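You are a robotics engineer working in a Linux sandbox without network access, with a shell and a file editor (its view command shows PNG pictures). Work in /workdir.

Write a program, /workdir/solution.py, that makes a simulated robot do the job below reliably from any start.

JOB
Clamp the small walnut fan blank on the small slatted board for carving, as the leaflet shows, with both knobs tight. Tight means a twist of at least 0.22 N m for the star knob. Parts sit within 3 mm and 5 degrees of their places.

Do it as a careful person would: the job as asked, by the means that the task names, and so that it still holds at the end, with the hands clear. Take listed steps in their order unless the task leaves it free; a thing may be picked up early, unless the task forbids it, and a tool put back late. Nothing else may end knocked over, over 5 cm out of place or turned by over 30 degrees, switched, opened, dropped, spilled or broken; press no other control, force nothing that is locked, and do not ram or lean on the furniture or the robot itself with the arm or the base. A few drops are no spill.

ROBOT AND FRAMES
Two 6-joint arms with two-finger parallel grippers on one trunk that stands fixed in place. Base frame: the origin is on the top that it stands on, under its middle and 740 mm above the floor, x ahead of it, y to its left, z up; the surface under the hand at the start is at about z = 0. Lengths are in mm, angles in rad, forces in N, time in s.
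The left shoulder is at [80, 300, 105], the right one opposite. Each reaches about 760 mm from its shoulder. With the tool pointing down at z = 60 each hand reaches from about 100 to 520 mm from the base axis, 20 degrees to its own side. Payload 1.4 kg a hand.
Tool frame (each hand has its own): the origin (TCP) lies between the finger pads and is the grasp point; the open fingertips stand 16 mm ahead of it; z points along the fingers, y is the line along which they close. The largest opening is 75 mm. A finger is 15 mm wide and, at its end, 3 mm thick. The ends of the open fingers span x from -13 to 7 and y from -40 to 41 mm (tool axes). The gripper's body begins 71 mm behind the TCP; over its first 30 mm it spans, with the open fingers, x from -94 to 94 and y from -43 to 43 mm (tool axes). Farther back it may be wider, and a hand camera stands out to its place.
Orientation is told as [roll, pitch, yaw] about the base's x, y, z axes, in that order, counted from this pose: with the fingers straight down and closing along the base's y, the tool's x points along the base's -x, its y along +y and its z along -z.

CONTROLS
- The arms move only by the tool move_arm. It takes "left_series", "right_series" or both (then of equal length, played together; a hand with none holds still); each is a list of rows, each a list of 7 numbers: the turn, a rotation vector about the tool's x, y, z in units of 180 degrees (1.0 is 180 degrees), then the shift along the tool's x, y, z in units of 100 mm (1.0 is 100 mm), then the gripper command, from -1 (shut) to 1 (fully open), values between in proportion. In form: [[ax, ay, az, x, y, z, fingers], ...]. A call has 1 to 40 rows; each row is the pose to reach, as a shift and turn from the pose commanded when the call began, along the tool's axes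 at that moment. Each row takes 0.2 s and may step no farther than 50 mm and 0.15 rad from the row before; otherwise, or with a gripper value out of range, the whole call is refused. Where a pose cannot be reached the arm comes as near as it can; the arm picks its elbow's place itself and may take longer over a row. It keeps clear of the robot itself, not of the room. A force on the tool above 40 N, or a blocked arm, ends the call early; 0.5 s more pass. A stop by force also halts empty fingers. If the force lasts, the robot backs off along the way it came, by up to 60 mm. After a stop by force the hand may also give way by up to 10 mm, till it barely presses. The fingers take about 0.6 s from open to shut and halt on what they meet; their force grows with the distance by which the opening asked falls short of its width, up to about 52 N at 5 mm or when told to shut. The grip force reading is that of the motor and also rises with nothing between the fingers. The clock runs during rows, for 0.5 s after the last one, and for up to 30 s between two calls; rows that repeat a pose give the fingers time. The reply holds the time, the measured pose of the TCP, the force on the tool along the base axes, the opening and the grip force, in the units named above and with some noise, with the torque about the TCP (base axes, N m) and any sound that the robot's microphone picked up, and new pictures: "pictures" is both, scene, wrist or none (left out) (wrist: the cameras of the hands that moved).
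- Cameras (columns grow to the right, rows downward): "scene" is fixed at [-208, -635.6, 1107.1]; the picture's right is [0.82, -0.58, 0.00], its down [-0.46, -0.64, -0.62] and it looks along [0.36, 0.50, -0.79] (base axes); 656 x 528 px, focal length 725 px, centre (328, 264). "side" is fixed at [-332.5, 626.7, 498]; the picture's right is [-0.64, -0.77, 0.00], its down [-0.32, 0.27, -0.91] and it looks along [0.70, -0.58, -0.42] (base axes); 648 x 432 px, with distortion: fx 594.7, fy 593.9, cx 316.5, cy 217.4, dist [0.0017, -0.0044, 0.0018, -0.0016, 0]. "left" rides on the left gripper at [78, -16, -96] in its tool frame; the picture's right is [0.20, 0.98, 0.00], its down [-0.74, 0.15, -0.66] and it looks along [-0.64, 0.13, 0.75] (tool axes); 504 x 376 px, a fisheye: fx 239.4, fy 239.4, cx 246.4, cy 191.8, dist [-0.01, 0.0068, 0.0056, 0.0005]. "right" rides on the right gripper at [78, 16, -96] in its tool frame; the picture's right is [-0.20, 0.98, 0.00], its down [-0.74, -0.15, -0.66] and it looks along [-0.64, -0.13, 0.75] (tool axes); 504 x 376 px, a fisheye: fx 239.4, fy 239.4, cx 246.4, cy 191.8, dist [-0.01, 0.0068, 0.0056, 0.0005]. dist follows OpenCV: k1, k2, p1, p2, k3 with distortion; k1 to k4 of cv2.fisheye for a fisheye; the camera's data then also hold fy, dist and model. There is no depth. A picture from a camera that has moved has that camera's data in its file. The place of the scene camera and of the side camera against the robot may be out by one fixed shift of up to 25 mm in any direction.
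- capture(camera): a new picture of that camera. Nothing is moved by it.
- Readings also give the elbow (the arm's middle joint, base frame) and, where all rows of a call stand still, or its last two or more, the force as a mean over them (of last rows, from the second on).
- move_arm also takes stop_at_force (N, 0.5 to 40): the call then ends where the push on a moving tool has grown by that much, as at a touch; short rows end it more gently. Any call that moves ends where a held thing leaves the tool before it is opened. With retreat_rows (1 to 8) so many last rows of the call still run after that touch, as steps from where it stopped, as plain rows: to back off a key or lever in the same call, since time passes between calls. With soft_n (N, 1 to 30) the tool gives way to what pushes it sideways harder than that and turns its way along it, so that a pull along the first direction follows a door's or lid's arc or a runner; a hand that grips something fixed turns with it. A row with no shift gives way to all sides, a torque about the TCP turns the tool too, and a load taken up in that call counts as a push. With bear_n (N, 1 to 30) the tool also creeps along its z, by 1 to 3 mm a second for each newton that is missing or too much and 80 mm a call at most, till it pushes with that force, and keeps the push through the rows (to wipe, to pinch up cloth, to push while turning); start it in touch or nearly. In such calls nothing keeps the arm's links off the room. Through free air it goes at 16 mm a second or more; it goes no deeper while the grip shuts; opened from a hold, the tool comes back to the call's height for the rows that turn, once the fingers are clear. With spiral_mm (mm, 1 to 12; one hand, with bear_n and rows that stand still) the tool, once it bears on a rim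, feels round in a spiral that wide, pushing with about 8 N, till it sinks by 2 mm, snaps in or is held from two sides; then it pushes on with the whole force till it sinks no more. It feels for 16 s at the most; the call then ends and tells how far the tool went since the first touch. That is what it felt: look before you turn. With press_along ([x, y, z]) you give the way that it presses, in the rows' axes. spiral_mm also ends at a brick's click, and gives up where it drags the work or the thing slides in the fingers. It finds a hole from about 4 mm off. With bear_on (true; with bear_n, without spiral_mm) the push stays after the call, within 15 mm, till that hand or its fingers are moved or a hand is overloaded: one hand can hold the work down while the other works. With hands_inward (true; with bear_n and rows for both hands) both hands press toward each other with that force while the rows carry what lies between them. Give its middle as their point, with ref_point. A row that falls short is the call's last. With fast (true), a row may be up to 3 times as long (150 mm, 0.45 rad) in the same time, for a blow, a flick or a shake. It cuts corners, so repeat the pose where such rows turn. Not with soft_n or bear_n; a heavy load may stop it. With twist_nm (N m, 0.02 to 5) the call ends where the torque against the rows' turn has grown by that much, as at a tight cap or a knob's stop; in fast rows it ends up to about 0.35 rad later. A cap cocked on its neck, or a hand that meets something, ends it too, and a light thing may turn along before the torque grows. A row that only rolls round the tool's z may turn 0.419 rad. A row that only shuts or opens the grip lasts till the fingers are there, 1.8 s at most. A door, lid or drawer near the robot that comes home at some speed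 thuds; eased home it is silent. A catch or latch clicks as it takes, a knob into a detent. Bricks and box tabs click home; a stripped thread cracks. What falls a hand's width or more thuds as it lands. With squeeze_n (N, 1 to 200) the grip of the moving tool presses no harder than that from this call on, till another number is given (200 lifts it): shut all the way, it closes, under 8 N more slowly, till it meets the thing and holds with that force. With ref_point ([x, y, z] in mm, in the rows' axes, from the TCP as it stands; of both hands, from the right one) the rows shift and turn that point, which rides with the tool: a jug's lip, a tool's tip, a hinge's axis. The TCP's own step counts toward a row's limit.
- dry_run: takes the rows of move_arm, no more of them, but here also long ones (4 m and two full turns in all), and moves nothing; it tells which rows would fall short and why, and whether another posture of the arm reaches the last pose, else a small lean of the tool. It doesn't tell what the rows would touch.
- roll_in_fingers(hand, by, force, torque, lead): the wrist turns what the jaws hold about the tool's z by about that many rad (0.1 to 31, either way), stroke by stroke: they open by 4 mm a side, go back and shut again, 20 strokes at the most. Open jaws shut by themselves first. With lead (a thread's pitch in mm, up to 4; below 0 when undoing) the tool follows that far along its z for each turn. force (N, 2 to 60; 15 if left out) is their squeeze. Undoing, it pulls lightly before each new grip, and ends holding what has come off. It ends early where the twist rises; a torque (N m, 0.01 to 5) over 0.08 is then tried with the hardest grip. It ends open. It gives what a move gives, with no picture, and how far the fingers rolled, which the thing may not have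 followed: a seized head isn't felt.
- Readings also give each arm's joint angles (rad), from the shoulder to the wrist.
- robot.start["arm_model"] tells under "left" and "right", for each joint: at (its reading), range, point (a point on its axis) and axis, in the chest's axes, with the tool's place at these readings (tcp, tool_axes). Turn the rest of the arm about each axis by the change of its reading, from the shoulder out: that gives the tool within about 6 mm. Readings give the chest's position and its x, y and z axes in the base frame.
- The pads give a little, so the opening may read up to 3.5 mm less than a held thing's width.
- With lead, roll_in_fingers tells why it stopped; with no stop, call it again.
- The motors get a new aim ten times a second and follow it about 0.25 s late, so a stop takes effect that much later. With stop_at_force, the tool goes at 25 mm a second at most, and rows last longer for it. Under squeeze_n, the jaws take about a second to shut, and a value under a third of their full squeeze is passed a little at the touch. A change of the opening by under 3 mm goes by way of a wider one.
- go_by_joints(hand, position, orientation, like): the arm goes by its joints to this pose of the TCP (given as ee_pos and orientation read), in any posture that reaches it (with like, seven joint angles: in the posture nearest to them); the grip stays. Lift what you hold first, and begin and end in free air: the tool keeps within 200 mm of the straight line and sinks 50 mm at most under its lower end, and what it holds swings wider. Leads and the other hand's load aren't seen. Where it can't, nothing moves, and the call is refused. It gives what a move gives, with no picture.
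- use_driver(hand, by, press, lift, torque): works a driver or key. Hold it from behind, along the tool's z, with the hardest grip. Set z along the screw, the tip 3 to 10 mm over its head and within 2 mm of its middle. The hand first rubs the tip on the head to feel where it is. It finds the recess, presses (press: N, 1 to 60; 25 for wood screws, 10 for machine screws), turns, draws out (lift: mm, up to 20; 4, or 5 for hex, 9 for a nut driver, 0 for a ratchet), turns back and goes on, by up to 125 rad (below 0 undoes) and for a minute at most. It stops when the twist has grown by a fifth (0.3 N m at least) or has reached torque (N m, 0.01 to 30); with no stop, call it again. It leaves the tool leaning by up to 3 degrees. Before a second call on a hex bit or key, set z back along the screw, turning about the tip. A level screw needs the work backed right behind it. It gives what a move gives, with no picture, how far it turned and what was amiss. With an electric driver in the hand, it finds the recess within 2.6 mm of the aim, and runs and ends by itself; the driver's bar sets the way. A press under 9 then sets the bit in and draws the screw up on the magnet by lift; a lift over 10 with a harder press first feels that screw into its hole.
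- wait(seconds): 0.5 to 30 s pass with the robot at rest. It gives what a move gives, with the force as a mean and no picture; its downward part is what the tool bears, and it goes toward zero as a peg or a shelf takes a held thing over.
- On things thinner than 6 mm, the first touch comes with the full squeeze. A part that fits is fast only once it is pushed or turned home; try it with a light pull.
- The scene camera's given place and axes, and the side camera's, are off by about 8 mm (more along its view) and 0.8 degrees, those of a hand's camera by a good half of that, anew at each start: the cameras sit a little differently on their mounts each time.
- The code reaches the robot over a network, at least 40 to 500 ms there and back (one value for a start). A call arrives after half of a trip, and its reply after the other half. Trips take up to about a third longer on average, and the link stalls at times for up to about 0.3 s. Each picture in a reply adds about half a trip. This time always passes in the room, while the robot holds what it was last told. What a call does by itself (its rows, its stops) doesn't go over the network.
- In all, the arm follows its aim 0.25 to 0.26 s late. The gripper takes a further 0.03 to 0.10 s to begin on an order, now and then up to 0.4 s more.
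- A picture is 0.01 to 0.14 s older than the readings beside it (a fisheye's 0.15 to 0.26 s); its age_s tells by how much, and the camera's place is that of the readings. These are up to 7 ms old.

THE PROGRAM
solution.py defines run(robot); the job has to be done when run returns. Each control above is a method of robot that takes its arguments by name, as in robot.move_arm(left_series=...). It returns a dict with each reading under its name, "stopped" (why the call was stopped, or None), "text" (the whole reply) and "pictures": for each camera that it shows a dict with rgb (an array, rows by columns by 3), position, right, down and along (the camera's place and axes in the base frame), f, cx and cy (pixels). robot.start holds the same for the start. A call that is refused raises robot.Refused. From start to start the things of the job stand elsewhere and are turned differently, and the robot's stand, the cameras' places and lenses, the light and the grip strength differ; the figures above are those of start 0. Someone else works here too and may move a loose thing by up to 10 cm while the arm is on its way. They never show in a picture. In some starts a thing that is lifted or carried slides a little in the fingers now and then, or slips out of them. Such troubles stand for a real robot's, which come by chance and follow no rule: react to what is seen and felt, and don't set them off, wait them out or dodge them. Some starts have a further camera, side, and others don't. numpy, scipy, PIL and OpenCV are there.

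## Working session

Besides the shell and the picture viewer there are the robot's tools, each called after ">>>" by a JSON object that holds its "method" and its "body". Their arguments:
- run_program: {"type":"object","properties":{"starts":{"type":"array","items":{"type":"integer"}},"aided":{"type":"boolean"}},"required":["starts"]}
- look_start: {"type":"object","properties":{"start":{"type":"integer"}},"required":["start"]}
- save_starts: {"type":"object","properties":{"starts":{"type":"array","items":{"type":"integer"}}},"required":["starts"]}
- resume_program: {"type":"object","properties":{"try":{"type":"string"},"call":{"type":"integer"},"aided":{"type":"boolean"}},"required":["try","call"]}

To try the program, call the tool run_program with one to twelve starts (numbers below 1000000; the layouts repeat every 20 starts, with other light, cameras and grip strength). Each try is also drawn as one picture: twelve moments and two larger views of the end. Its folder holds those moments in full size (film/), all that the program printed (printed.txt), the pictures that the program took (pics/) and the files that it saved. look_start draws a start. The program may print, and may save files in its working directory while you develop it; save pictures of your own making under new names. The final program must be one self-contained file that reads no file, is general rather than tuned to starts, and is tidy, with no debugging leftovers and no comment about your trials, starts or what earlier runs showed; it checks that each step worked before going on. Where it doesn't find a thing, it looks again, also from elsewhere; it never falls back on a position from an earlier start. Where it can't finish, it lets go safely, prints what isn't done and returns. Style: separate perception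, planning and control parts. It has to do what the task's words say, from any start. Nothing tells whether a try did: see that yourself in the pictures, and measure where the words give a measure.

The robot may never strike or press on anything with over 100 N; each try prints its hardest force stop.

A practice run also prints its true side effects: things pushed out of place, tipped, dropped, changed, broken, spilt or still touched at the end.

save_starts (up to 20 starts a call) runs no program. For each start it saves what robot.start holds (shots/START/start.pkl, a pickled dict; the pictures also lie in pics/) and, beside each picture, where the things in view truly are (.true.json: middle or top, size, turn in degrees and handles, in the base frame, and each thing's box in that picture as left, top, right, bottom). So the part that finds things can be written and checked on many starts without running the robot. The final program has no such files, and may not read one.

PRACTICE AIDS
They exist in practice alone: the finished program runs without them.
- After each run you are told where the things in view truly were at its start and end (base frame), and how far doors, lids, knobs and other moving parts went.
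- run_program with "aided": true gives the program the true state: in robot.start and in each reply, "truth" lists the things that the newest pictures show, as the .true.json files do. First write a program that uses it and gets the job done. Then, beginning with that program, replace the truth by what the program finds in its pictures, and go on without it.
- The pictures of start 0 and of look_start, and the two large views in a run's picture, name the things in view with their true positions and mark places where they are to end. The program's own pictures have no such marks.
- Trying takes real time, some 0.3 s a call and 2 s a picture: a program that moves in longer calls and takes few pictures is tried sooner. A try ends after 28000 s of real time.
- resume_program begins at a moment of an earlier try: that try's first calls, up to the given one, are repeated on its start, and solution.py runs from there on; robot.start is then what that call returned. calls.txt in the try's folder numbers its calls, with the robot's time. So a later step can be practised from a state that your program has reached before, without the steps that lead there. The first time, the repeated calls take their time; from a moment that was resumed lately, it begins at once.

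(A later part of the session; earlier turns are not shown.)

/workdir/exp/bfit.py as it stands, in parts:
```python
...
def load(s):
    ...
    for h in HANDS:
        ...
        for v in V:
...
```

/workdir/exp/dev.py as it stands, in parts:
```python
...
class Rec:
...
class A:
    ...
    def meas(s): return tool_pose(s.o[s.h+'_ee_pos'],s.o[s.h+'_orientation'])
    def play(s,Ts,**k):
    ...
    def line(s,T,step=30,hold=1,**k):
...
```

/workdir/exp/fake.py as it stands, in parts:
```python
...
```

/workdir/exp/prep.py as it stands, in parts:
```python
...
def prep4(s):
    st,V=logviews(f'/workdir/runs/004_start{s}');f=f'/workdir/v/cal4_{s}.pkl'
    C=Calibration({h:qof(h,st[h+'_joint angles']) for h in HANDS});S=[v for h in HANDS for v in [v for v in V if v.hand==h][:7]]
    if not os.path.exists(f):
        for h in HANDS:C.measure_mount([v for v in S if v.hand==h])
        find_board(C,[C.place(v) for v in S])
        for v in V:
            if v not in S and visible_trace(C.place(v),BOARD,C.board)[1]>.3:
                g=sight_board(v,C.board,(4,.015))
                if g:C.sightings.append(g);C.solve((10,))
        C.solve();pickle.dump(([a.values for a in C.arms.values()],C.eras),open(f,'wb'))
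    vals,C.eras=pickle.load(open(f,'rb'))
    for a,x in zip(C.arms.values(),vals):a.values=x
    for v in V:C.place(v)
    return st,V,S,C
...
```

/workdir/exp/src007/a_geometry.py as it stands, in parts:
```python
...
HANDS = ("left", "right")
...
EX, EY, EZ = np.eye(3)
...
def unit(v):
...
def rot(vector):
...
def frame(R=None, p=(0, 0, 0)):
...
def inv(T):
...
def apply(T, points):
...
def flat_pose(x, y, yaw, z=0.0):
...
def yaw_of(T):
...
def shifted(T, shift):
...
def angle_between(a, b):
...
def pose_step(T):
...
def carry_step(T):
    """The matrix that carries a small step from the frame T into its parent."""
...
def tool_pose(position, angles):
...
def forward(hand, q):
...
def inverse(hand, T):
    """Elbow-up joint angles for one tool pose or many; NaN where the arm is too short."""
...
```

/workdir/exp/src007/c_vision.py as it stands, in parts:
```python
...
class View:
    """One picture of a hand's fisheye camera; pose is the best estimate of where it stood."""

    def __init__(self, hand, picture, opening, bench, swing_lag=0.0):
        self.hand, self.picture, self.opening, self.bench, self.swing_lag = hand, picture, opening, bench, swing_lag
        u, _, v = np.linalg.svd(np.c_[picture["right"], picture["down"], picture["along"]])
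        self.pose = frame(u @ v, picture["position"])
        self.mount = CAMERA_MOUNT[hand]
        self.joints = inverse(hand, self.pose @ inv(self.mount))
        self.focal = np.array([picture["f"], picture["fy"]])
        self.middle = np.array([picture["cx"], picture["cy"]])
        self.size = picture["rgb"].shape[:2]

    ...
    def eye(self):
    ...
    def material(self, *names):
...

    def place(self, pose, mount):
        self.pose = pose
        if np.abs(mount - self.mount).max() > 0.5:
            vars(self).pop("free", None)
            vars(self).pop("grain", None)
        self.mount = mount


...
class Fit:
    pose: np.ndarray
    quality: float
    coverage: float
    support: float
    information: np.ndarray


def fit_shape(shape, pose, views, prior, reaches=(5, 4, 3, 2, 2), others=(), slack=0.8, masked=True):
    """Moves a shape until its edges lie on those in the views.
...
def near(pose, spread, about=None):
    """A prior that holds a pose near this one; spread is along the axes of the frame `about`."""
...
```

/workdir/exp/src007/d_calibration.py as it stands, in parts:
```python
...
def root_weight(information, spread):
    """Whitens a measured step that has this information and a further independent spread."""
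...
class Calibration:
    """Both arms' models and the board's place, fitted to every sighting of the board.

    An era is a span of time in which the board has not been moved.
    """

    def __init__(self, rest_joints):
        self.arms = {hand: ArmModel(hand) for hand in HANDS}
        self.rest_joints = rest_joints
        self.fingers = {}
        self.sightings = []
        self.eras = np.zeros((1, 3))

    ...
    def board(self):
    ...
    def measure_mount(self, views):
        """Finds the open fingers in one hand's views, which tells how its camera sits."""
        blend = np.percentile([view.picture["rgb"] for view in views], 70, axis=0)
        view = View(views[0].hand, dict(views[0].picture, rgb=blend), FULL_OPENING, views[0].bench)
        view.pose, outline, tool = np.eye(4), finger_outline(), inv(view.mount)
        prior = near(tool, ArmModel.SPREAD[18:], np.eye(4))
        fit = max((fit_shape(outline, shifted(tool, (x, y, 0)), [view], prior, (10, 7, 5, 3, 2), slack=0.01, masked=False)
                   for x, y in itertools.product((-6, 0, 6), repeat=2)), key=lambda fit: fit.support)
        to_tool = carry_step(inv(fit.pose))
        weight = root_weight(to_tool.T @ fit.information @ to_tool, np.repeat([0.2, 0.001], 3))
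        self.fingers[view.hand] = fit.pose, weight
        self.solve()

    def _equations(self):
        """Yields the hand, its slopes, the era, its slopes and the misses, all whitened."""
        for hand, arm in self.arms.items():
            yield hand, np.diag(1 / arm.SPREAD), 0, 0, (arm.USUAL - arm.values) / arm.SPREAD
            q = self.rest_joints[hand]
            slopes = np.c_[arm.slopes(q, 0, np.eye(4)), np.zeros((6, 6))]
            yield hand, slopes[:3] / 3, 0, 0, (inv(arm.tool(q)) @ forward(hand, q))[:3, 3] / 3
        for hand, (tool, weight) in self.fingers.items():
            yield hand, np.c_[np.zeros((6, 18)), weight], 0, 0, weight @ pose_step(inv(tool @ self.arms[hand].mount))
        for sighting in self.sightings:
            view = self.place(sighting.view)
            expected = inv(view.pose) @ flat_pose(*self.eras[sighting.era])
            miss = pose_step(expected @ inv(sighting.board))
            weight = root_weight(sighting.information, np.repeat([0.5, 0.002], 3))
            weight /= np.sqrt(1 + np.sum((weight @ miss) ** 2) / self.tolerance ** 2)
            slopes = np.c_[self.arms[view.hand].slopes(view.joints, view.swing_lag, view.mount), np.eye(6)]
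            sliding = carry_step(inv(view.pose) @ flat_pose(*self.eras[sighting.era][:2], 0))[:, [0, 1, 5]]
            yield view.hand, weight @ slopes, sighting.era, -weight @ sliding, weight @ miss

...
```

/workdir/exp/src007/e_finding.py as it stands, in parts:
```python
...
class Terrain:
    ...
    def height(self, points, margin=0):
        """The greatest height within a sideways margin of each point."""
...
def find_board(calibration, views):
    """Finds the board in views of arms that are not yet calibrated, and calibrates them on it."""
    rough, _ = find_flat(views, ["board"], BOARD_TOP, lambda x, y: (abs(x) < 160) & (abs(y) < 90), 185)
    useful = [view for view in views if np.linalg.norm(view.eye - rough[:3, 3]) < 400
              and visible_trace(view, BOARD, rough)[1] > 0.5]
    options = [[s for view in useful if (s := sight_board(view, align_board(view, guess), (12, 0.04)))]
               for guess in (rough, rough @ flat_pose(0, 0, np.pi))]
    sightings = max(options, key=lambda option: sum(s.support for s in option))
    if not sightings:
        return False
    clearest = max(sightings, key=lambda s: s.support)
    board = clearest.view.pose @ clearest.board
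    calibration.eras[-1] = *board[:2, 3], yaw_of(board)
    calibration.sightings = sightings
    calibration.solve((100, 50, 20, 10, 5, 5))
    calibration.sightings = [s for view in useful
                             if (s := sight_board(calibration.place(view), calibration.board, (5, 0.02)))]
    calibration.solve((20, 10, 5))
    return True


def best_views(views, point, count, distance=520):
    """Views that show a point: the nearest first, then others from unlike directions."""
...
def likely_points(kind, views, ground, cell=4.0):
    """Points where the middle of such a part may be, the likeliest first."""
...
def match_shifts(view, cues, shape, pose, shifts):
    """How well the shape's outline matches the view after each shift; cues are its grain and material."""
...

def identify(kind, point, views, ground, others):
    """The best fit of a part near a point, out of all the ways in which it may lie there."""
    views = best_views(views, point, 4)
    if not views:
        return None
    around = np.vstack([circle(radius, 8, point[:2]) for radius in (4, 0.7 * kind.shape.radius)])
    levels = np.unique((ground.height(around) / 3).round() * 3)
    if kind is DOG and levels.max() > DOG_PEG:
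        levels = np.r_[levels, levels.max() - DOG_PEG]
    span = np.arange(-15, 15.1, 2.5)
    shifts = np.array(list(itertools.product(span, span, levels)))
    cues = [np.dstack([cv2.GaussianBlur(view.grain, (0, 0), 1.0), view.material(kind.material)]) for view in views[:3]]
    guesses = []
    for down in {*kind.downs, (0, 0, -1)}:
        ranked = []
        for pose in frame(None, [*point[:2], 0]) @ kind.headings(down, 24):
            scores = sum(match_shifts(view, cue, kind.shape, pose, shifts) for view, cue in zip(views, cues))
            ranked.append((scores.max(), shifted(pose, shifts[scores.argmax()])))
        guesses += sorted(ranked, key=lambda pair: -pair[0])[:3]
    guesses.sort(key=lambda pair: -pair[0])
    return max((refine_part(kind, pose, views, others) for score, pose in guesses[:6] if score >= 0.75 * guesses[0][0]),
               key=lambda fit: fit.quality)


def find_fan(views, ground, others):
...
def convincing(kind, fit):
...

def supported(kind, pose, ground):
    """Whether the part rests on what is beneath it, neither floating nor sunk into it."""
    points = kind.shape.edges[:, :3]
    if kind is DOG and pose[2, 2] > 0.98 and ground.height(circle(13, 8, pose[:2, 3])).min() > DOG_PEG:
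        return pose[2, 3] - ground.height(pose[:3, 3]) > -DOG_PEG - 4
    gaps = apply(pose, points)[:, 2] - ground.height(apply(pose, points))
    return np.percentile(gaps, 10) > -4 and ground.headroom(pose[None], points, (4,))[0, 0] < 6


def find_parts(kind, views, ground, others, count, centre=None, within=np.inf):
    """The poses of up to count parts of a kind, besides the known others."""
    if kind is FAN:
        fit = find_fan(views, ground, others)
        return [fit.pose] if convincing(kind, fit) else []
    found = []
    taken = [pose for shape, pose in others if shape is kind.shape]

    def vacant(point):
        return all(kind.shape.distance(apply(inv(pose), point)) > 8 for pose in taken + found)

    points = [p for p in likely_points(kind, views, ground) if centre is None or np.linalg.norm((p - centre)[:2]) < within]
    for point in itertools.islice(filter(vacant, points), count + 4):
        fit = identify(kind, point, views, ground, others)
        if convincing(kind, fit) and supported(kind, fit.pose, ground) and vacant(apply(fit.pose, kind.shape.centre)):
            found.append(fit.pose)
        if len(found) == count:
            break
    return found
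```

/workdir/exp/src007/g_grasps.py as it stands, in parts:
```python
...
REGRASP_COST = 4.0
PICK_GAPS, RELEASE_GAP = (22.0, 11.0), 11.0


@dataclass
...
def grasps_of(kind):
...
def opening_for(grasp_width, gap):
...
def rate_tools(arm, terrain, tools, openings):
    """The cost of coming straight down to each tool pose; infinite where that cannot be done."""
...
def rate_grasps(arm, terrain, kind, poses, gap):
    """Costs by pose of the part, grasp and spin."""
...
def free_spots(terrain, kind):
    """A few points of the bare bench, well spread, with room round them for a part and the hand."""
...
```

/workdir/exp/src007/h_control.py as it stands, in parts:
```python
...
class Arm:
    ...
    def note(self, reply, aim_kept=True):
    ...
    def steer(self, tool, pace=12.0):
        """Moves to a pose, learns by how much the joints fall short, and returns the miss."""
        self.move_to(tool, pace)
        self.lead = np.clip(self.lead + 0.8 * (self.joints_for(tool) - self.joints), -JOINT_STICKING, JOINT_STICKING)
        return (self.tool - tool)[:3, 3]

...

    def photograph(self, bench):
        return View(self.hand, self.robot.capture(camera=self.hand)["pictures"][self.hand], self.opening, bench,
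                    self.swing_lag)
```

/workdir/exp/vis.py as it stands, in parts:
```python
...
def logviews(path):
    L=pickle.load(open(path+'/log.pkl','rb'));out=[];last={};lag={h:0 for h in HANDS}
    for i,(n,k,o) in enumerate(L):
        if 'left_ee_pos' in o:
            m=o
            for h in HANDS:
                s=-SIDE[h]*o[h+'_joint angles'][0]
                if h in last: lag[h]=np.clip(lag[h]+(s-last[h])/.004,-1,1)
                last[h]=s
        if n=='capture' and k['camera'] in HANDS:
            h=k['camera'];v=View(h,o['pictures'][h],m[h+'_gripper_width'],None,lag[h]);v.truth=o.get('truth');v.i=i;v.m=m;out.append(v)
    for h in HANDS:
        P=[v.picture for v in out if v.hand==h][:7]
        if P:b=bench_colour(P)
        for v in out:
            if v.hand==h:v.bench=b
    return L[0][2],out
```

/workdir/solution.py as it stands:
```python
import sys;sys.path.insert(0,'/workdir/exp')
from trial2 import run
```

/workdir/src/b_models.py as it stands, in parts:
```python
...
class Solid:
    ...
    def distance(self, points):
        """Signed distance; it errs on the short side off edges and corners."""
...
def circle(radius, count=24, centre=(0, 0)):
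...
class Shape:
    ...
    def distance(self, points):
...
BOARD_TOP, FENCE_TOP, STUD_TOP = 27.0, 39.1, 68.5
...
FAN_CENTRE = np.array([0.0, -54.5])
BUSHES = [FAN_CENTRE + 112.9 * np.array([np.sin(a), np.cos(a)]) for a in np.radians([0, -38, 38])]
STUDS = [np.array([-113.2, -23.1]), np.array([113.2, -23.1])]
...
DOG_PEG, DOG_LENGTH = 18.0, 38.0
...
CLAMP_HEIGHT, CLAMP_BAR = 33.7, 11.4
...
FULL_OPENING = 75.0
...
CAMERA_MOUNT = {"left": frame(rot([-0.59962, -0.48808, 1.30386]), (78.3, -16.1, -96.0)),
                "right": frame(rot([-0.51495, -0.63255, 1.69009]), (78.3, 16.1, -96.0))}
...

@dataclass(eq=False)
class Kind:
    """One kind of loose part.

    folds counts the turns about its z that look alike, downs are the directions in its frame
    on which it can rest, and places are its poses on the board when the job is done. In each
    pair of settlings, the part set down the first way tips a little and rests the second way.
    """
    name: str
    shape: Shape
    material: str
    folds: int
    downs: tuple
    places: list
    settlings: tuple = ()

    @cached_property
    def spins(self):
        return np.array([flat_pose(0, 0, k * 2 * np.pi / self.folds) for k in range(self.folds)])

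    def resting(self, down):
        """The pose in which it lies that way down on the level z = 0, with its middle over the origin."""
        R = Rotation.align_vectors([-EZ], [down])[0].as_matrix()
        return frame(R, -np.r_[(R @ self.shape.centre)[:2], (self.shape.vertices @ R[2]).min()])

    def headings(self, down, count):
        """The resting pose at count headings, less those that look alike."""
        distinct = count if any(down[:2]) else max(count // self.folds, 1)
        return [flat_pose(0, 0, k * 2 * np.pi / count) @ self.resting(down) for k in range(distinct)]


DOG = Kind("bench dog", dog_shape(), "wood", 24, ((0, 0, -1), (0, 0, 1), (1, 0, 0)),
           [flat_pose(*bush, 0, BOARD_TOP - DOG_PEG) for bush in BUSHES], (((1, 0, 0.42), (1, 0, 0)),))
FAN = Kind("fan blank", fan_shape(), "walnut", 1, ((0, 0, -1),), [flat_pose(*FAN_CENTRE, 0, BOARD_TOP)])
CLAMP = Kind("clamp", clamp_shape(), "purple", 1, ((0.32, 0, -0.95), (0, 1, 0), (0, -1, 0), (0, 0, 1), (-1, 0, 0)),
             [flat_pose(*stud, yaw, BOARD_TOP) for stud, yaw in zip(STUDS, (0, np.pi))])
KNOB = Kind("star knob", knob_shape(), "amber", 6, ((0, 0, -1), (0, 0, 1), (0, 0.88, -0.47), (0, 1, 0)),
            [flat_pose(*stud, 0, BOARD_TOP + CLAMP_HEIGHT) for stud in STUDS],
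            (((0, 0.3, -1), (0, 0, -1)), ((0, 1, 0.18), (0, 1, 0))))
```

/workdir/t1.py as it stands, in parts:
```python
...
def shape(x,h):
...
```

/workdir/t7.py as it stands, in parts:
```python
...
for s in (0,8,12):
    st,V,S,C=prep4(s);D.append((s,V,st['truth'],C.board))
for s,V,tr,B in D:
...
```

```bash
cd /workdir && cat > exp/e2.py <<'E'
import sys;sys.path[:0]=['/workdir/src','/workdir/exp']
from dev import *
def run(robot):
    r=Rec(robot);a=A(r,'left');T=tool_pose([330,150,125],[0,0,-.4]);a.line(T);R={}
    def e():return (a.meas()-a.T)[:3,3]
    def Z(z):return shifted(T,EZ*z)
    R['zero']=[(a.play([T]),e())[1] for i in range(12)]
    R['wait']=[]
    for i in range(6):a.o=r.wait(seconds=.5);R['wait'].append(e())
    R['zero5']=[(a.play([T]*5),e())[1] for i in range(8)]
    for name,zs in(('one6',[-6]),('three6',[-1.5,-4.5,-6]),('three6h',[-1.5,-4.5,-6,-6,-6]),('six6',[-1,-2,-3,-4,-5,-6]),('one2',[-2])):
        R[name]=[];R[name+'_before']=[]
        for i in range(8):
            a.play([Z(5),Z(12),Z(8),Z(3),T]);R[name+'_before'].append(e());a.play([Z(z) for z in zs]);R[name].append(e())
    for k,v in R.items():
        if '_' not in k:print(k,np.mean(v,0),np.std(v,0),*((np.mean(np.array(v)-R[k+'_before'],0),np.std(np.array(v)-R[k+'_before'],0)) if k+'_before' in R else ()))
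    print(np.array(R['zero']).T.round(1))
E
printf "import sys;sys.path.insert(0,'/workdir/exp')\nfrom e2 import run\n" > solution.py
```

```text
(no output)
```

>>> {"method": "run_program", "body": {"starts": [17,9], "aided": true}}

```text
start 17: the program ran to its end; ended at 148 s after 108 calls; force stops 0; side effects: none; picture: runs/011_start17/film.png
truly, at the start (base frame, mm): small slatted board middle [350.0, 30.0, 34.0], turned -90.0 degrees; small walnut fan blank middle [398.0, 320.0, 20.0], turned -90.0 degrees; pine bench dog middle [206.0, 211.0, 19.0], turned -89.0 degrees; pine bench dog middle [220.0, 105.0, 19.0], turned 96.0 degrees; pine bench dog middle [208.0, 425.0, 19.0], turned -50.0 degrees; hold-down clamp middle [206.0, -323.0, 8.0], turned 36.0 degrees; hold-down clamp middle [291.0, -289.0, 26.0], turned 85.0 degrees; star knob middle [352.0, -165.0, 22.0], turned 98.0 degrees; star knob middle [299.0, -171.0, 22.0], turned 10.0 degrees; blank board middle [360.0, 320.0, 14.0], turned -90.0 degrees; clamp board middle [340.0, -255.0, 16.0], turned -90.0 degrees; green t-shirt middle [408.0, -460.0, 44.0], its own corners (two of the hem, then the upper outer ends) [[400.0, -366.0, 3.0], [427.0, -470.0, 2.0], [279.0, -379.0, 12.0], [467.0, -391.0, 1.0]], the middle of its top edge [376.0, -570.0, 4.0], 12% lying open; blue duster middle [284.0, 524.0, 15.0], its own corners [[260.0, 517.0, 6.0], [215.0, 492.0, 1.0], [394.0, 495.0, 1.0], [390.0, 620.0, 1.0]], 35% lying open; yellow duster middle [601.0, 471.0, 17.0], its own corners [[516.0, 501.0, 1.0], [499.0, 463.0, 1.0], [676.0, 467.0, 1.0], [649.0, 538.0, 3.0]], 29% lying open; clamping leaflet middle [588.0, 9.0, 133.0], turned -91.0 degrees; folded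 green t-shirt middle [474.0, -384.0, -271.0], turned -89.0 degrees
truly, at the end (base frame, mm): small slatted board middle [350.0, 30.0, 34.0], turned -90.0 degrees; small walnut fan blank middle [398.0, 320.0, 20.0], turned -90.0 degrees; pine bench dog middle [206.0, 211.0, 19.0], turned -89.0 degrees; pine bench dog middle [220.0, 105.0, 19.0], turned 96.0 degrees; pine bench dog middle [208.0, 425.0, 19.0], turned -50.0 degrees; hold-down clamp middle [206.0, -323.0, 8.0], turned 36.0 degrees; hold-down clamp middle [291.0, -289.0, 26.0], turned 85.0 degrees; star knob middle [352.0, -165.0, 22.0], turned 98.0 degrees; star knob middle [299.0, -171.0, 22.0], turned 10.0 degrees; clamp board middle [340.0, -255.0, 16.0], turned -90.0 degrees; green t-shirt middle [408.0, -460.0, 44.0], its own corners (two of the hem, then the upper outer ends) [[400.0, -366.0, 3.0], [427.0, -470.0, 2.0], [279.0, -379.0, 12.0], [467.0, -391.0, 1.0]], the middle of its top edge [376.0, -570.0, 4.0], 12% lying open; blank board middle [360.0, 320.0, 14.0], turned -90.0 degrees; clamping leaflet middle [588.0, 9.0, 133.0], turned -91.0 degrees; blue duster middle [284.0, 524.0, 15.0], its own corners [[260.0, 517.0, 6.0], [215.0, 492.0, 1.0], [394.0, 495.0, 1.0], [390.0, 620.0, 1.0]], 35% lying open; folded green t-shirt middle [474.0, -384.0, -271.0], turned -89.0 degrees; yellow duster middle [601.0, 471.0, 17.0], its own corners [[516.0, 501.0, 1.0], [499.0, 463.0, 1.0], [676.0, 467.0, 1.0], [649.0, 538.0, 3.0]], 29% lying open
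zero [0.64 0.37 0.66] [0.06 0.06 0.05]
wait [0.8  0.23 0.77] [0.   0.05 0.05]
zero5 [0.95 0.09 0.86] [0.05 0.06 0.05]
one6 [0.11 0.12 0.8 ] [0.33 0.23 0.55] [-0.05 -0.21 -0.26] [0.28 0.29 0.6 ]
three6 [0.38 0.5  1.28] [0.23 0.45 0.23] [0.28 0.15 0.04] [0.38 0.72 0.62]
three6h [-0.15  0.31  0.91] [0.36 0.2  0.46] [-0.28  0.16 -0.3 ] [0.46 0.24 0.45]
six6 [0.09 0.3  1.  ] [0.24 0.36 0.53] [-0.05  0.36 -0.14] [0.35 0.32 0.45]
one2 [-0.05  0.06  1.01] [0.21 0.24 0.33] [ 0.05  0.06 -0.29] [0.36 0.49 0.36]
[[0.5 0.6 0.6 0.6 0.6 0.6 0.7 0.7 0.7 0.7 0.7 0.7]
 [0.5 0.4 0.4 0.4 0.4 0.4 0.4 0.3 0.3 0.3 0.3 0.3]
 [0.6 0.6 0.6 0.6 0.6 0.7 0.7 0.7 0.7 0.7 0.7 0.7]]

start 9: the program ran to its end; ended at 158 s after 108 calls; force stops 0; side effects: none; picture: runs/011_start9/film.png
truly, at the start (base frame, mm): small slatted board middle [350.0, -70.0, 34.0], turned -90.0 degrees; small walnut fan blank middle [398.0, 220.0, 20.0], turned -90.0 degrees; pine bench dog middle [233.0, 251.0, 19.0], turned 148.0 degrees; pine bench dog middle [226.0, 157.0, 19.0], turned 66.0 degrees; pine bench dog middle [224.0, -107.0, 19.0], turned 112.0 degrees; hold-down clamp middle [465.0, -392.0, 8.0], turned 162.0 degrees; hold-down clamp middle [125.0, -432.0, 8.0], turned 73.0 degrees; star knob middle [257.0, -259.0, 13.0], turned -178.0 degrees; star knob middle [480.0, -310.0, 13.0], turned 143.0 degrees; clamp board middle [340.0, -355.0, 16.0], turned -90.0 degrees; blank board middle [360.0, 220.0, 14.0], turned -90.0 degrees; blue duster middle [284.0, 424.0, 15.0], its own corners [[260.0, 417.0, 6.0], [215.0, 392.0, 1.0], [394.0, 395.0, 1.0], [390.0, 520.0, 1.0]], 35% lying open; yellow duster middle [601.0, 371.0, 17.0], its own corners [[516.0, 401.0, 1.0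], [499.0, 363.0, 1.0], [676.0, 367.0, 1.0], [649.0, 438.0, 3.0]], 29% lying open; green t-shirt middle [408.0, -560.0, 44.0], its own corners (two of the hem, then the upper outer ends) [[400.0, -466.0, 3.0], [427.0, -570.0, 2.0], [279.0, -479.0, 12.0], [467.0, -491.0, 1.0]], the middle of its top edge [376.0, -670.0, 4.0], 12% lying open; clamping leaflet middle [582.0, -51.0, 133.0], turned -88.0 degrees; folded green t-shirt middle [474.0, -484.0, -271.0], turned -89.0 degrees
truly, at the end (base frame, mm): small slatted board middle [350.0, -70.0, 34.0], turned -90.0 degrees; small walnut fan blank middle [398.0, 220.0, 20.0], turned -90.0 degrees; pine bench dog middle [233.0, 251.0, 19.0], turned 148.0 degrees; pine bench dog middle [226.0, 157.0, 19.0], turned 66.0 degrees; pine bench dog middle [224.0, -107.0, 19.0], turned 112.0 degrees; hold-down clamp middle [465.0, -392.0, 8.0], turned 162.0 degrees; hold-down clamp middle [125.0, -432.0, 8.0], turned 73.0 degrees; star knob middle [257.0, -259.0, 13.0], turned -178.0 degrees; star knob middle [480.0, -310.0, 13.0], turned 143.0 degrees; blank board middle [360.0, 220.0, 14.0], turned -90.0 degrees; clamp board middle [340.0, -355.0, 16.0], turned -90.0 degrees; green t-shirt middle [408.0, -560.0, 44.0], its own corners (two of the hem, then the upper outer ends) [[400.0, -466.0, 3.0], [427.0, -570.0, 2.0], [279.0, -479.0, 12.0], [467.0, -491.0, 1.0]], the middle of its top edge [376.0, -670.0, 4.0], 12% lying open; blue duster middle [284.0, 424.0, 15.0], its own corners [[260.0, 417.0, 6.0], [215.0, 392.0, 1.0], [394.0, 395.0, 1.0], [390.0, 520.0, 1.0]], 35% lying open; clamping leaflet middle [582.0, -51.0, 133.0], turned -88.0 degrees; yellow duster middle [601.0, 371.0, 17.0], its own corners [[516.0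, 401.0, 1.0], [499.0, 363.0, 1.0], [676.0, 367.0, 1.0], [649.0, 438.0, 3.0]], 29% lying open; folded green t-shirt middle [474.0, -484.0, -271.0], turned -89.0 degrees
zero [0.28 0.63 0.85] [0.04 0.08 0.05]
wait [0.3  0.43 0.9 ] [0.   0.05 0.  ]
zero5 [0.35 0.15 1.1 ] [0.05 0.15 0.1 ]
one6 [-0.03 -0.11  1.35] [0.2  0.41 0.24] [ 0.3   0.01 -0.25] [0.3  0.46 0.38]
three6 [-0.35 -0.55  0.99] [0.48 0.24 0.42] [-0.09 -0.32 -0.16] [0.4  0.34 0.41]
three6h [-0.39 -0.41  0.79] [0.25 0.28 0.48] [-0.1  -0.28 -0.31] [0.41 0.43 0.71]
six6 [-0.23 -0.25  1.04] [0.36 0.39 0.35] [-0.14  0.01 -0.43] [0.46 0.4  0.43]
one2 [-0.48 -0.34  0.91] [0.21 0.12 0.27] [-0.34  0.04 -0.19] [0.3  0.2  0.37]
[[0.2 0.2 0.3 0.3 0.3 0.3 0.3 0.3 0.3 0.3 0.3 0.3]
 [0.8 0.7 0.7 0.7 0.7 0.6 0.6 0.6 0.6 0.6 0.5 0.5]
 [0.8 0.8 0.8 0.8 0.8 0.8 0.9 0.9 0.9 0.9 0.9 0.9]]
```

```bash
cd /workdir
export OMP_NUM_THREADS=1 OPENBLAS_NUM_THREADS=1 && cat > t9.py <<'E'
import sys;sys.path.insert(0,'exp')
from fake import *
import glob
R=[];C=[]
for f in glob.glob('shots/*/start.pkl'):
    st=pickle.load(open(f,'rb'));C.append(list(st['chest position'])+list(np.ravel(st['chest axes'])))
    for h in HANDS:
        v=View(h,st['pictures'][h],75,None);R.append(np.r_[pose_step(inv(tool_pose(st[h+'_ee_pos'],st[h+'_orientation']))@v.tool)*[1,1,1,1e3,1e3,1e3],v.focal,v.middle,v.size])
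print(len(R),np.mean(R,0),np.std(R,0),np.std(C,0))
E
python3 t9.py; python3 lst.py | cut -c1-260
```

```text
40 [  0.06   0.03  -0.19   0.     0.     0.   239.4  239.4  246.4  191.8  376.   504.  ] [0.43 0.45 0.56 1.23 1.07 1.21 0.   0.   0.   0.   0.   0.  ] [0.11 0.12 0.11 0.   0.   0.   0.   0.   0.   0.   0.   0.  ]
0 BOARD(350,30,34 y-90) fan(398,320,20 y-90) dog(247,252,19) dog(194,375,19) dog(216,134,19) cl(400,-305,20 y156 T90) cl(202,-174,8 y168 T18) kn(233,-318,13) kn(382,-228,22) leaf(600,76,133 y-89)
1 BOARD(350,180,34 y-90) fan(495,493,18 y-166 T4) dog(251,577,19) dog(196,499,19) dog(469,195,19) cl(215,83,8 y49 T18) cl(210,-115,8 y-59 T18) kn(466,-66,13) kn(428,-135,14 y-130 T60) leaf(605,180,133 y-90)
2 BOARD(360,128,34 y-86) fan(428,477,20 y168) dog(207,373,19) dog(273,538,28) dog(202,482,19) cl(214,-217,8 y-96 T18) cl(284,-186,26 y90) kn(350,-191,22) kn(215,-54,13) leaf(592,75,133 y-95)
3 BOARD(350,-70,34 y-90) fan(419,225,20 y171) dog(246,208,19) dog(207,17,19) dog(252,282,19) cl(457,-358,11 y-72 T90) cl(209,-450,8 y-158 T18) kn(193,-340,13) kn(320,-320,22) leaf(578,-89,133 y-90)
4 BOARD(350,-70,34 y-90) fan(397,235,20 y-90) dog(290,174,29) dog(223,3,19) dog(243,240,19) cl(425,-418,13 y-2 T26) cl(199,-382,8 y177 T18) kn(475,-323,13) kn(214,-459,13) leaf(582,-70,133 y-90)
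5 BOARD(350,30,34 y-90) fan(398,320,20 y-90) dog(171,218,12 y138 T90) dog(217,131,19) dog(214,48,19) cl(198,-194,8 y-151 T18) cl(472,-114,8 y97 T18) kn(218,-307,13 y161 T180) kn(401,-202,22) leaf(605,156,133 y-91)
6 BOARD(300,-8,34 y3) fan(400,313,20 y-92) dog(217,399,19) dog(223,340,19) dog(198,195,19) cl(475,-216,8 y24 T18) cl(383,-197,17 y166 T18) kn(227,-164,13) kn(231,-248,13) leaf(589,73,133 y-87)
7 BOARD(312,-162,34 y178) fan(393,107,20 y-92) dog(205,130,19) dog(212,55,19) dog(480,156,19) cl(219,-350,8 y-97 T18) cl(213,-433,8 y24 T18) kn(417,-346,13) kn(451,-478,13) leaf(596,-176,133 y-89)
8 BOARD(348,27,34 y-88) fan(456,337,19 y168 T4) dog(353,346,28 y-3 T180) dog(196,254,19) dog(218,119,19) cl(222,-263,8 y71 T18) cl(170,-156,8 y104 T18) kn(454,-306,13) kn(340,-182,22) leaf(579,13,133 y-88)
9 BOARD(350,-70,34 y-90) fan(398,220,20 y-90) dog(233,251,19) dog(226,157,19) dog(224,-107,19) cl(465,-392,8 y162 T18) cl(125,-432,8 y73 T18) kn(257,-259,13) kn(480,-310,13) leaf(582,-51,133 y-88)
10 BOARD(350,-70,34 y-90) fan(398,220,20 y-90) dog(196,77,19) dog(221,132,19) dog(232,275,19) cl(412,-416,12 y-174 T11) cl(188,-105,8 y-33 T18) kn(214,-373,13) kn(166,-187,13) leaf(581,-119,133 y-90)
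11 BOARD(350,130,34 y-90) fan(398,420,20 y-90) dog(234,323,12 y-159 T90) dog(199,356,19) dog(237,414,19) cl(185,-67,8 y-13 T18) cl(315,-186,26 y93) kn(375,-99,22) kn(205,-146,13) leaf(584,155,133 y-88)
12 BOARD(314,162,34 y176) fan(388,481,20 y-90) dog(316,527,21 y-125 T90) dog(315,307,19) dog(222,324,19) cl(336,-64,17 y83 T18) cl(179,-66,8 y131 T18) kn(221,-184,13) kn(461,-168,13) leaf(610,131,133 y-90)
13 BOARD(345,30,34 y-89) fan(398,320,20 y-90) dog(218,213,19) dog(252,355,19) dog(209,126,19) cl(352,-272,26 y42) cl(288,-293,26 y91) kn(196,-21,13) kn(226,-272,13) leaf(580,-5,133 y-89)
14 BOARD(350,30,34 y-90) fan(398,320,20 y-90) dog(252,330,19) dog(221,198,19) dog(475,47,19) cl(389,-303,26 y104) cl(409,-170,12 y-177 T11) kn(224,-218,13) kn(233,-336,13) leaf(605,30,133 y-90)
15 BOARD(350,30,34 y-90) fan(398,320,20 y-90) dog(196,243,19) dog(315,382,28 y180 T4) dog(298,438,19) cl(203,-295,8 y-110 T18) cl(480,-27,8 y92 T18) kn(213,-159,13) kn(176,-17,13) leaf(605,30,133 y-90)
16 BOARD(343,74,34 y-91) fan(376,359,20 y-95) dog(165,452,19) dog(191,280,19) dog(145,229,19) cl(109,45,8 y-137 T18) cl(321,-274,17 y-168 T18) kn(430,-269,13) kn(158,-227,13) leaf(556,47,133 y-91)
17 BOARD(350,30,34 y-90) fan(398,320,20 y-90) dog(206,211,19) dog(220,105,19) dog(208,425,19) cl(206,-323,8 y36 T18) cl(291,-289,26 y85) kn(352,-165,22) kn(299,-171,22) leaf(588,9,133 y-91)
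18 BOARD(326,-10,34 y178) fan(398,320,20 y-90) dog(247,356,19) dog(488,269,19) dog(390,137,19) cl(258,-298,13 y-117 T26) cl(330,-254,17 y-89 T18) kn(377,-215,22) kn(210,-387,13) leaf(605,30,133 y-90)
19 BOARD(350,-70,34 y-90) fan(398,220,20 y-90) dog(198,177,19) dog(291,334,15 y-17 T102) dog(191,-93,19) cl(468,-329,8 y28 T18) cl(354,-312,17 y-14 T18) kn(317,-419,22) kn(190,-351,13) leaf(608,-135,133 y-90)
```

```bash
cd /workdir && cat > exp/ed.py <<'E'
def sub(f,*pairs):
    p='/workdir/'+(f if '/' in f else 'src/'+f);s=open(p).read()
    for a,b in zip(pairs[::2],pairs[1::2]):
        if isinstance(a,tuple):
            i=s.index(a[0]);j=s.index(a[1],i+1) if a[1] else len(s);s=s[:i]+b+s[j:]
        else:
            assert s.count(a)==1,(s.count(a),a);s=s.replace(a,b)
    open(p,'w').write(s)
E
PYTHONPATH=exp python3 - <<'E'
from ed import sub
sub('c_vision.py',
("    def __init__(self, hand, picture, opening","        self.focal"),
'''    def __init__(self, hand, picture, joints, swing_lag, opening, bench):
        self.hand, self.picture, self.opening, self.bench = hand, picture, opening, bench
        self.joints, self.swing_lag = joints, swing_lag
        self.mount = CAMERA_MOUNT[hand]
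        self.pose = forward(hand, joints) @ self.mount
''')
sub('d_calibration.py',
"    support: float\n    era: int = 0\n","    support: float\n",
'''sighting of the board.

    An era is a span of time in which the board has not been moved.
    """''','''sighting of the board."""''',
("        self.eras = np.zeros","    def place"),"        self.board = np.eye(4)\n\n",
"View(views[0].hand, dict(views[0].picture, rgb=blend), FULL_OPENING, views[0].bench)","View(views[0].hand, dict(views[0].picture, rgb=blend), views[0].joints, 0, FULL_OPENING, views[0].bench)",
("    def _equations",None),
'''    def _equations(self, tolerance):
        """Yields the hand, the slopes for its values, those for the board and the misses, all whitened."""
        for hand, arm in self.arms.items():
            yield hand, np.diag(1 / arm.SPREAD), 0, (arm.USUAL - arm.values) / arm.SPREAD
            q = self.rest_joints[hand]
            slopes = np.c_[arm.slopes(q, 0, np.eye(4)), np.zeros((6, 6))]
            yield hand, slopes[:3] / 3, 0, (inv(arm.tool(q)) @ forward(hand, q))[:3, 3] / 3
        for hand, (tool, weight) in self.fingers.items():
            yield hand, np.c_[np.zeros((6, 18)), weight], 0, weight @ pose_step(inv(tool @ self.arms[hand].mount))
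        for sighting in self.sightings:
            view = self.place(sighting.view)
            expected = inv(view.pose) @ self.board
            miss = pose_step(expected @ inv(sighting.board))
            weight = root_weight(sighting.information, np.repeat([0.5, 0.002], 3))
            weight /= np.sqrt(1 + np.sum((weight @ miss) ** 2) / tolerance ** 2)
            slopes = np.c_[self.arms[view.hand].slopes(view.joints, view.swing_lag, view.mount), np.eye(6)]
            yield view.hand, weight @ slopes, -weight @ carry_step(expected)[:, [0, 1, 5]], weight @ miss

    def solve(self, tolerances=(5, 5)):
        for tolerance in tolerances:
            rows, misses = [], []
            for hand, slopes, sliding, miss in self._equations(tolerance):
                block = np.zeros((len(miss), 51))
                block[:, 24 * HANDS.index(hand):][:, :24] = slopes
                block[:, 48:] = sliding
                rows.append(block)
                misses.append(miss)
            A = np.vstack(rows)
            step = np.linalg.solve(A.T @ A + 1e-6 * np.eye(A.shape[1]), A.T @ np.concatenate(misses))
            for arm, change in zip(self.arms.values(), step[:48].reshape(2, 24)):
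                arm.values += change
            self.board = self.board @ flat_pose(*step[48:])
''')
sub('b_models.py',
'''    on which it can rest, and places are its poses on the board when the job is done. In each
    pair of settlings, the part set down the first way tips a little and rests the second way.
''','''    on which it can rest, and places are its poses on the board when the job is done. Coming
    down, it first meets the board's fittings at entry above its place. In each pair of
    settlings, the part set down the first way tips a little and rests the second way.
''',
"    places: list\n","    places: list\n    entry: float\n",
"for bush in BUSHES], (((1","for bush in BUSHES], DOG_PEG, (((1",
"[flat_pose(*FAN_CENTRE, 0, BOARD_TOP)])","[flat_pose(*FAN_CENTRE, 0, BOARD_TOP)],\n           DOG_LENGTH - DOG_PEG)",
"zip(STUDS, (0, np.pi))])","zip(STUDS, (0, np.pi))], FREE_THREAD + CLAMP_BAR)",
"CLAMP_HEIGHT) for stud in STUDS],","CLAMP_HEIGHT) for stud in STUDS], FREE_THREAD,",
"DOG = Kind(","FREE_THREAD, THREAD_PITCH = STUD_TOP - BOARD_TOP - CLAMP_HEIGHT, 1.25\nDOG = Kind(")
sub('e_finding.py',
"    calibration.eras[-1] = *board[:2, 3], yaw_of(board)\n","    calibration.board = flat_pose(*board[:2, 3], yaw_of(board))\n",
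("def identify(","    guesses = []"),
'''def cue_image(view, kind):
    return np.dstack([cv2.GaussianBlur(view.grain, (0, 0), 1.0), view.material(kind.material)])


def foot_levels(kind, point, ground):
    """The heights at which the lowest point of a part near a point may be; a dog may stand in a hole."""
    around = np.vstack([circle(radius, 8, point[:2]) for radius in (4, 0.7 * kind.shape.radius)])
    heights = np.unique(ground.height(around).round())
    levels = heights[np.diff(heights, prepend=-9) > 2]
    return np.r_[levels, levels[-1] - DOG_PEG] if kind is DOG and levels[-1] > DOG_PEG else levels


def settled(kind, pose, ground):
    """The nearest pose in which the part rests squarely on a level; the pose itself if none is near."""
    rests = unit(np.vstack([kind.spins[:, :3, :3] @ down for down in (*kind.downs, -EZ)]))
    down = -pose[2, :3]
    rest = rests[np.argmax(rests @ down)]
    if angle_between(rest, down) > 4 / kind.shape.radius:
        return pose
    R = pose[:3, :3] @ Rotation.align_vectors([down], [rest])[0].as_matrix()
    middle = apply(pose, kind.shape.centre)
    square = frame(R, middle - R @ kind.shape.centre)
    gap = min(foot_levels(kind, middle, ground) - apply(square, kind.shape.vertices)[:, 2].min(), key=abs)
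    return shifted(square, EZ * gap) if abs(gap) < 4 else pose


def identify(kind, point, views, ground, others):
    """The best fit of a part near a point, out of all the ways in which it may lie there."""
    views = best_views(views, point, 4)
    if not views:
        return None
    span = np.arange(-15, 15.1, 2.5)
    shifts = np.array(list(itertools.product(span, span, foot_levels(kind, point, ground))))
    cues = [cue_image(view, kind) for view in views[:3]]
'''.replace("XX",""),
("def find_parts(",None),
'''def find_parts(kind, views, ground, others, count, centre=None, within=np.inf):
    """The poses of up to count parts of a kind, besides the known others."""
    if kind is FAN:
        fit = find_fan(views, ground, others)
        return [settled(kind, fit.pose, ground)] if convincing(kind, fit) else []
    points = [point for point in likely_points(kind, views, ground) if vacant(point, others)
              and (centre is None or np.linalg.norm((point - centre)[:2]) < within)]
    fits = [identify(kind, point, views, ground, others) for point in points[:count + 4]]
    found = []
    for fit in sorted((fit for fit in fits if convincing(kind, fit)), key=lambda fit: -fit.quality):
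        if supported(kind, fit.pose, ground) and vacant(apply(fit.pose, kind.shape.centre), others + found):
            found.append((kind.shape, settled(kind, fit.pose, ground)))
    return [pose for _, pose in found[:count]]


def find_in_hand(kind, view, held):
    """The fit of a part between the pads, where it may have slid and turned from its pose `held`."""
    def refine(pose, spread):
        spread = np.maximum(spread, (3, 2, 2, 0.03, 0.05, 0.1) if kind is FAN else 0)
        return fit_shape(kind.shape, pose, [view], near(pose, spread, view.tool), slack=0.01)

    cues, guesses = cue_image(view, kind), []
    shifts = np.array(list(itertools.product(np.arange(-14, 14.1), [0], [-2, 0, 2]))) @ view.tool[:3, :3].T
    for slide, turn in itertools.product(range(-5, 16, 5), np.radians(range(-24, 25, 6))):
        pose = view.tool @ frame(rot(EY * turn), EZ * slide) @ held
        scores = match_shifts(view, cues, kind.shape, pose, shifts)
        guesses.append((scores.max(), shifted(pose, shifts[scores.argmax()])))
    guesses.sort(key=lambda pair: -pair[0])
    slid = max((refine(pose, (3, 0.5, 3, 0.01, 0.08, 0.01)) for _, pose in guesses[:5]), key=lambda fit: fit.quality)
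    kept = refine(view.tool @ held, (2, 0.5, 0.8, 0.01, 0.02, 0.01))
    return slid if slid.quality > kept.quality + 0.08 else kept
''',
"def supported(",'''def vacant(point, things):
    return all(shape.distance(apply(inv(pose), point)) > 6 for shape, pose in things)


def supported(''')
sub('g_grasps.py',
("@dataclass\nclass Transfer",None),
'''@dataclass
class Transfer:
    """One pick and place. start and end are poses of the part, spun to suit the grasp.

    goal numbers the goal at which it ends, and is None for a stopover.
    """
    hand: str
    grasp: Grasp
    opening: float
    start: np.ndarray
    end: np.ndarray
    goal: int
    cost: float


class TransferPlanner:
    """Finds the cheapest chain of picks and places that brings a part to one of its goals."""

    def __init__(self, arms, terrain, kind, pose, goals):
        self.arms, self.terrain, self.kind, self.grasps = arms, terrain, kind, grasps_of(kind)
        self.pose, self.goals, self.ends = pose, goals, list(goals)
        self.holding = np.array([grasp.cost for grasp in self.grasps])
        self.picking = np.concatenate([self._rate([pose], gap) + k for k, gap in enumerate(PICK_GAPS)])
        self.placing = self._rate(goals, RELEASE_GAP) + [[0 if grasp.fitting else np.inf] for grasp in self.grasps]
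        if kind is KNOB:
            free = np.isfinite(self.placing)
            self.placing += (3 - (free & np.roll(free, 1, 3)).sum(3, keepdims=True)).clip(0)

    def _rate(self, poses, gap):
        """Costs by pose, hand, grasp and spin."""
        return np.stack([rate_grasps(self.arms[hand], self.terrain, self.kind, poses, gap) for hand in HANDS], 1)

    def add_stopovers(self):
        kind = self.kind
        stopovers = [frame(None, [*spot, 0]) @ pair for spot in free_spots(self.terrain, kind)
                     for put, rest in (*zip(kind.downs, kind.downs), *kind.settlings)
                     for pair in zip(kind.headings(put, 12), itertools.cycle(kind.headings(rest, 12)))]
        if not stopovers:
            return
        poses, index = np.unique(np.concatenate(stopovers), axis=0, return_inverse=True)
        costs, (put, rest) = self._rate(poses, PICK_GAPS[0]), index.reshape(-1, 2).T
        finishing, putting, taking = self.placing.min((0, 3)), costs.min(3)[put], costs.min(3)[rest]
        onward = np.full(len(put), np.inf)
        for _ in range(4):
            held = np.minimum(finishing, (putting + onward[:, None, None]).min(0)) + self.holding
            onward = REGRASP_COST + (taking + held).min((1, 2))
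        self.ends += list(poses[put])
        self.placing = np.concatenate([self.placing, costs[put] + onward[:, None, None, None]])

    def first_transfer(self):
        totals = self.picking.min((0, 3)) + self.holding + self.placing.min((0, 3))
        hand, grasp = np.unravel_index(totals.argmin(), totals.shape)
        (gap, first), (end, last) = (divmod(costs[:, hand, grasp].argmin(), self.kind.folds)
                                     for costs in (self.picking, self.placing))
        return Transfer(HANDS[hand], self.grasps[grasp], opening_for(self.grasps[grasp].width, PICK_GAPS[gap]),
                        self.pose @ self.kind.spins[first], self.ends[end] @ self.kind.spins[last],
                        end if end < len(self.goals) else None, totals.min())


def plan_transfer(planners):
    """The key of the planner with the cheapest chain, and the first transfer of that chain."""
    if min(planner.first_transfer().cost for planner in planners.values()) > REGRASP_COST + 1.5:
        for planner in planners.values():
            planner.add_stopovers()
    return min(((key, planner.first_transfer()) for key, planner in planners.items()), key=lambda pair: pair[1].cost)


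def widest_stroke(arm, terrain, knob, tool):
    """The least and greatest turn of a knob's pose between which a tool fixed in its frame is free."""
    turns = np.radians(np.arange(-360, 360, 5))
    tools = knob @ np.array([flat_pose(0, 0, turn) for turn in turns]) @ tool
    runs, count = ndimage.label(np.isfinite(rate_tools(arm, terrain, tools, STROKE_OPENING)))
    widest = turns[runs == 1 + np.bincount(runs)[1:].argmax()] if count else np.zeros(1)
    return widest[0], widest[-1]


@dataclass
class Stroke:
    """The hand grips the knob at the turn `last + span` from its seat's heading and turns it to `last`."""
    hand: str
    grasp: Grasp
    last: float
    span: float


def plan_stroke(arms, terrain, seat):
    """The hand and grasp that turn a knob farthest at a time."""
    strokes = []
    for hand, grasp in itertools.product(HANDS, grasps_of(KNOB)):
        if grasp.fitting:
            last, first = widest_stroke(arms[hand], terrain, seat, grasp.tool)
            strokes.append(Stroke(hand, grasp, last, (first - last + 1e-6) // LOBE * LOBE))
    return max(strokes, key=lambda stroke: stroke.span * (1 - 0.7 * abs(stroke.grasp.tool[2, 0])) - stroke.grasp.cost)
''',
"PICK_GAPS, RELEASE_GAP = (22.0, 11.0), 11.0\n","PICK_GAPS, RELEASE_GAP = (22.0, 11.0), 11.0\nLOBE, STROKE_OPENING = np.pi / 3, 50.0\n")
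sub('h_control.py',
"self.lead + 0.8 * (","self.lead + 0.6 * (",
("    def photograph",None),
'''    def photograph(self, bench):
        self.note(self.robot.wait(seconds=0.5))
        picture = self.robot.capture(camera=self.hand)["pictures"][self.hand]
        return View(self.hand, picture, self.joints, self.swing_lag, self.opening, bench)
''')
sub('exp/vis.py',"View(h,o['pictures'][h],m[h+'_gripper_width'],None,lag[h])","View(h,o['pictures'][h],inverse(h,tool_pose(m[h+'_ee_pos'],m[h+'_orientation'])),lag[h],m[h+'_gripper_width'],None)","/.004","/.002")
sub('exp/prep.py',"],C.eras)","],C.board)","vals,C.eras=","vals,C.board=")
E
rm -f v/cal4_*.pkl v/w7_*.pkl
```

```text
(no output)
```

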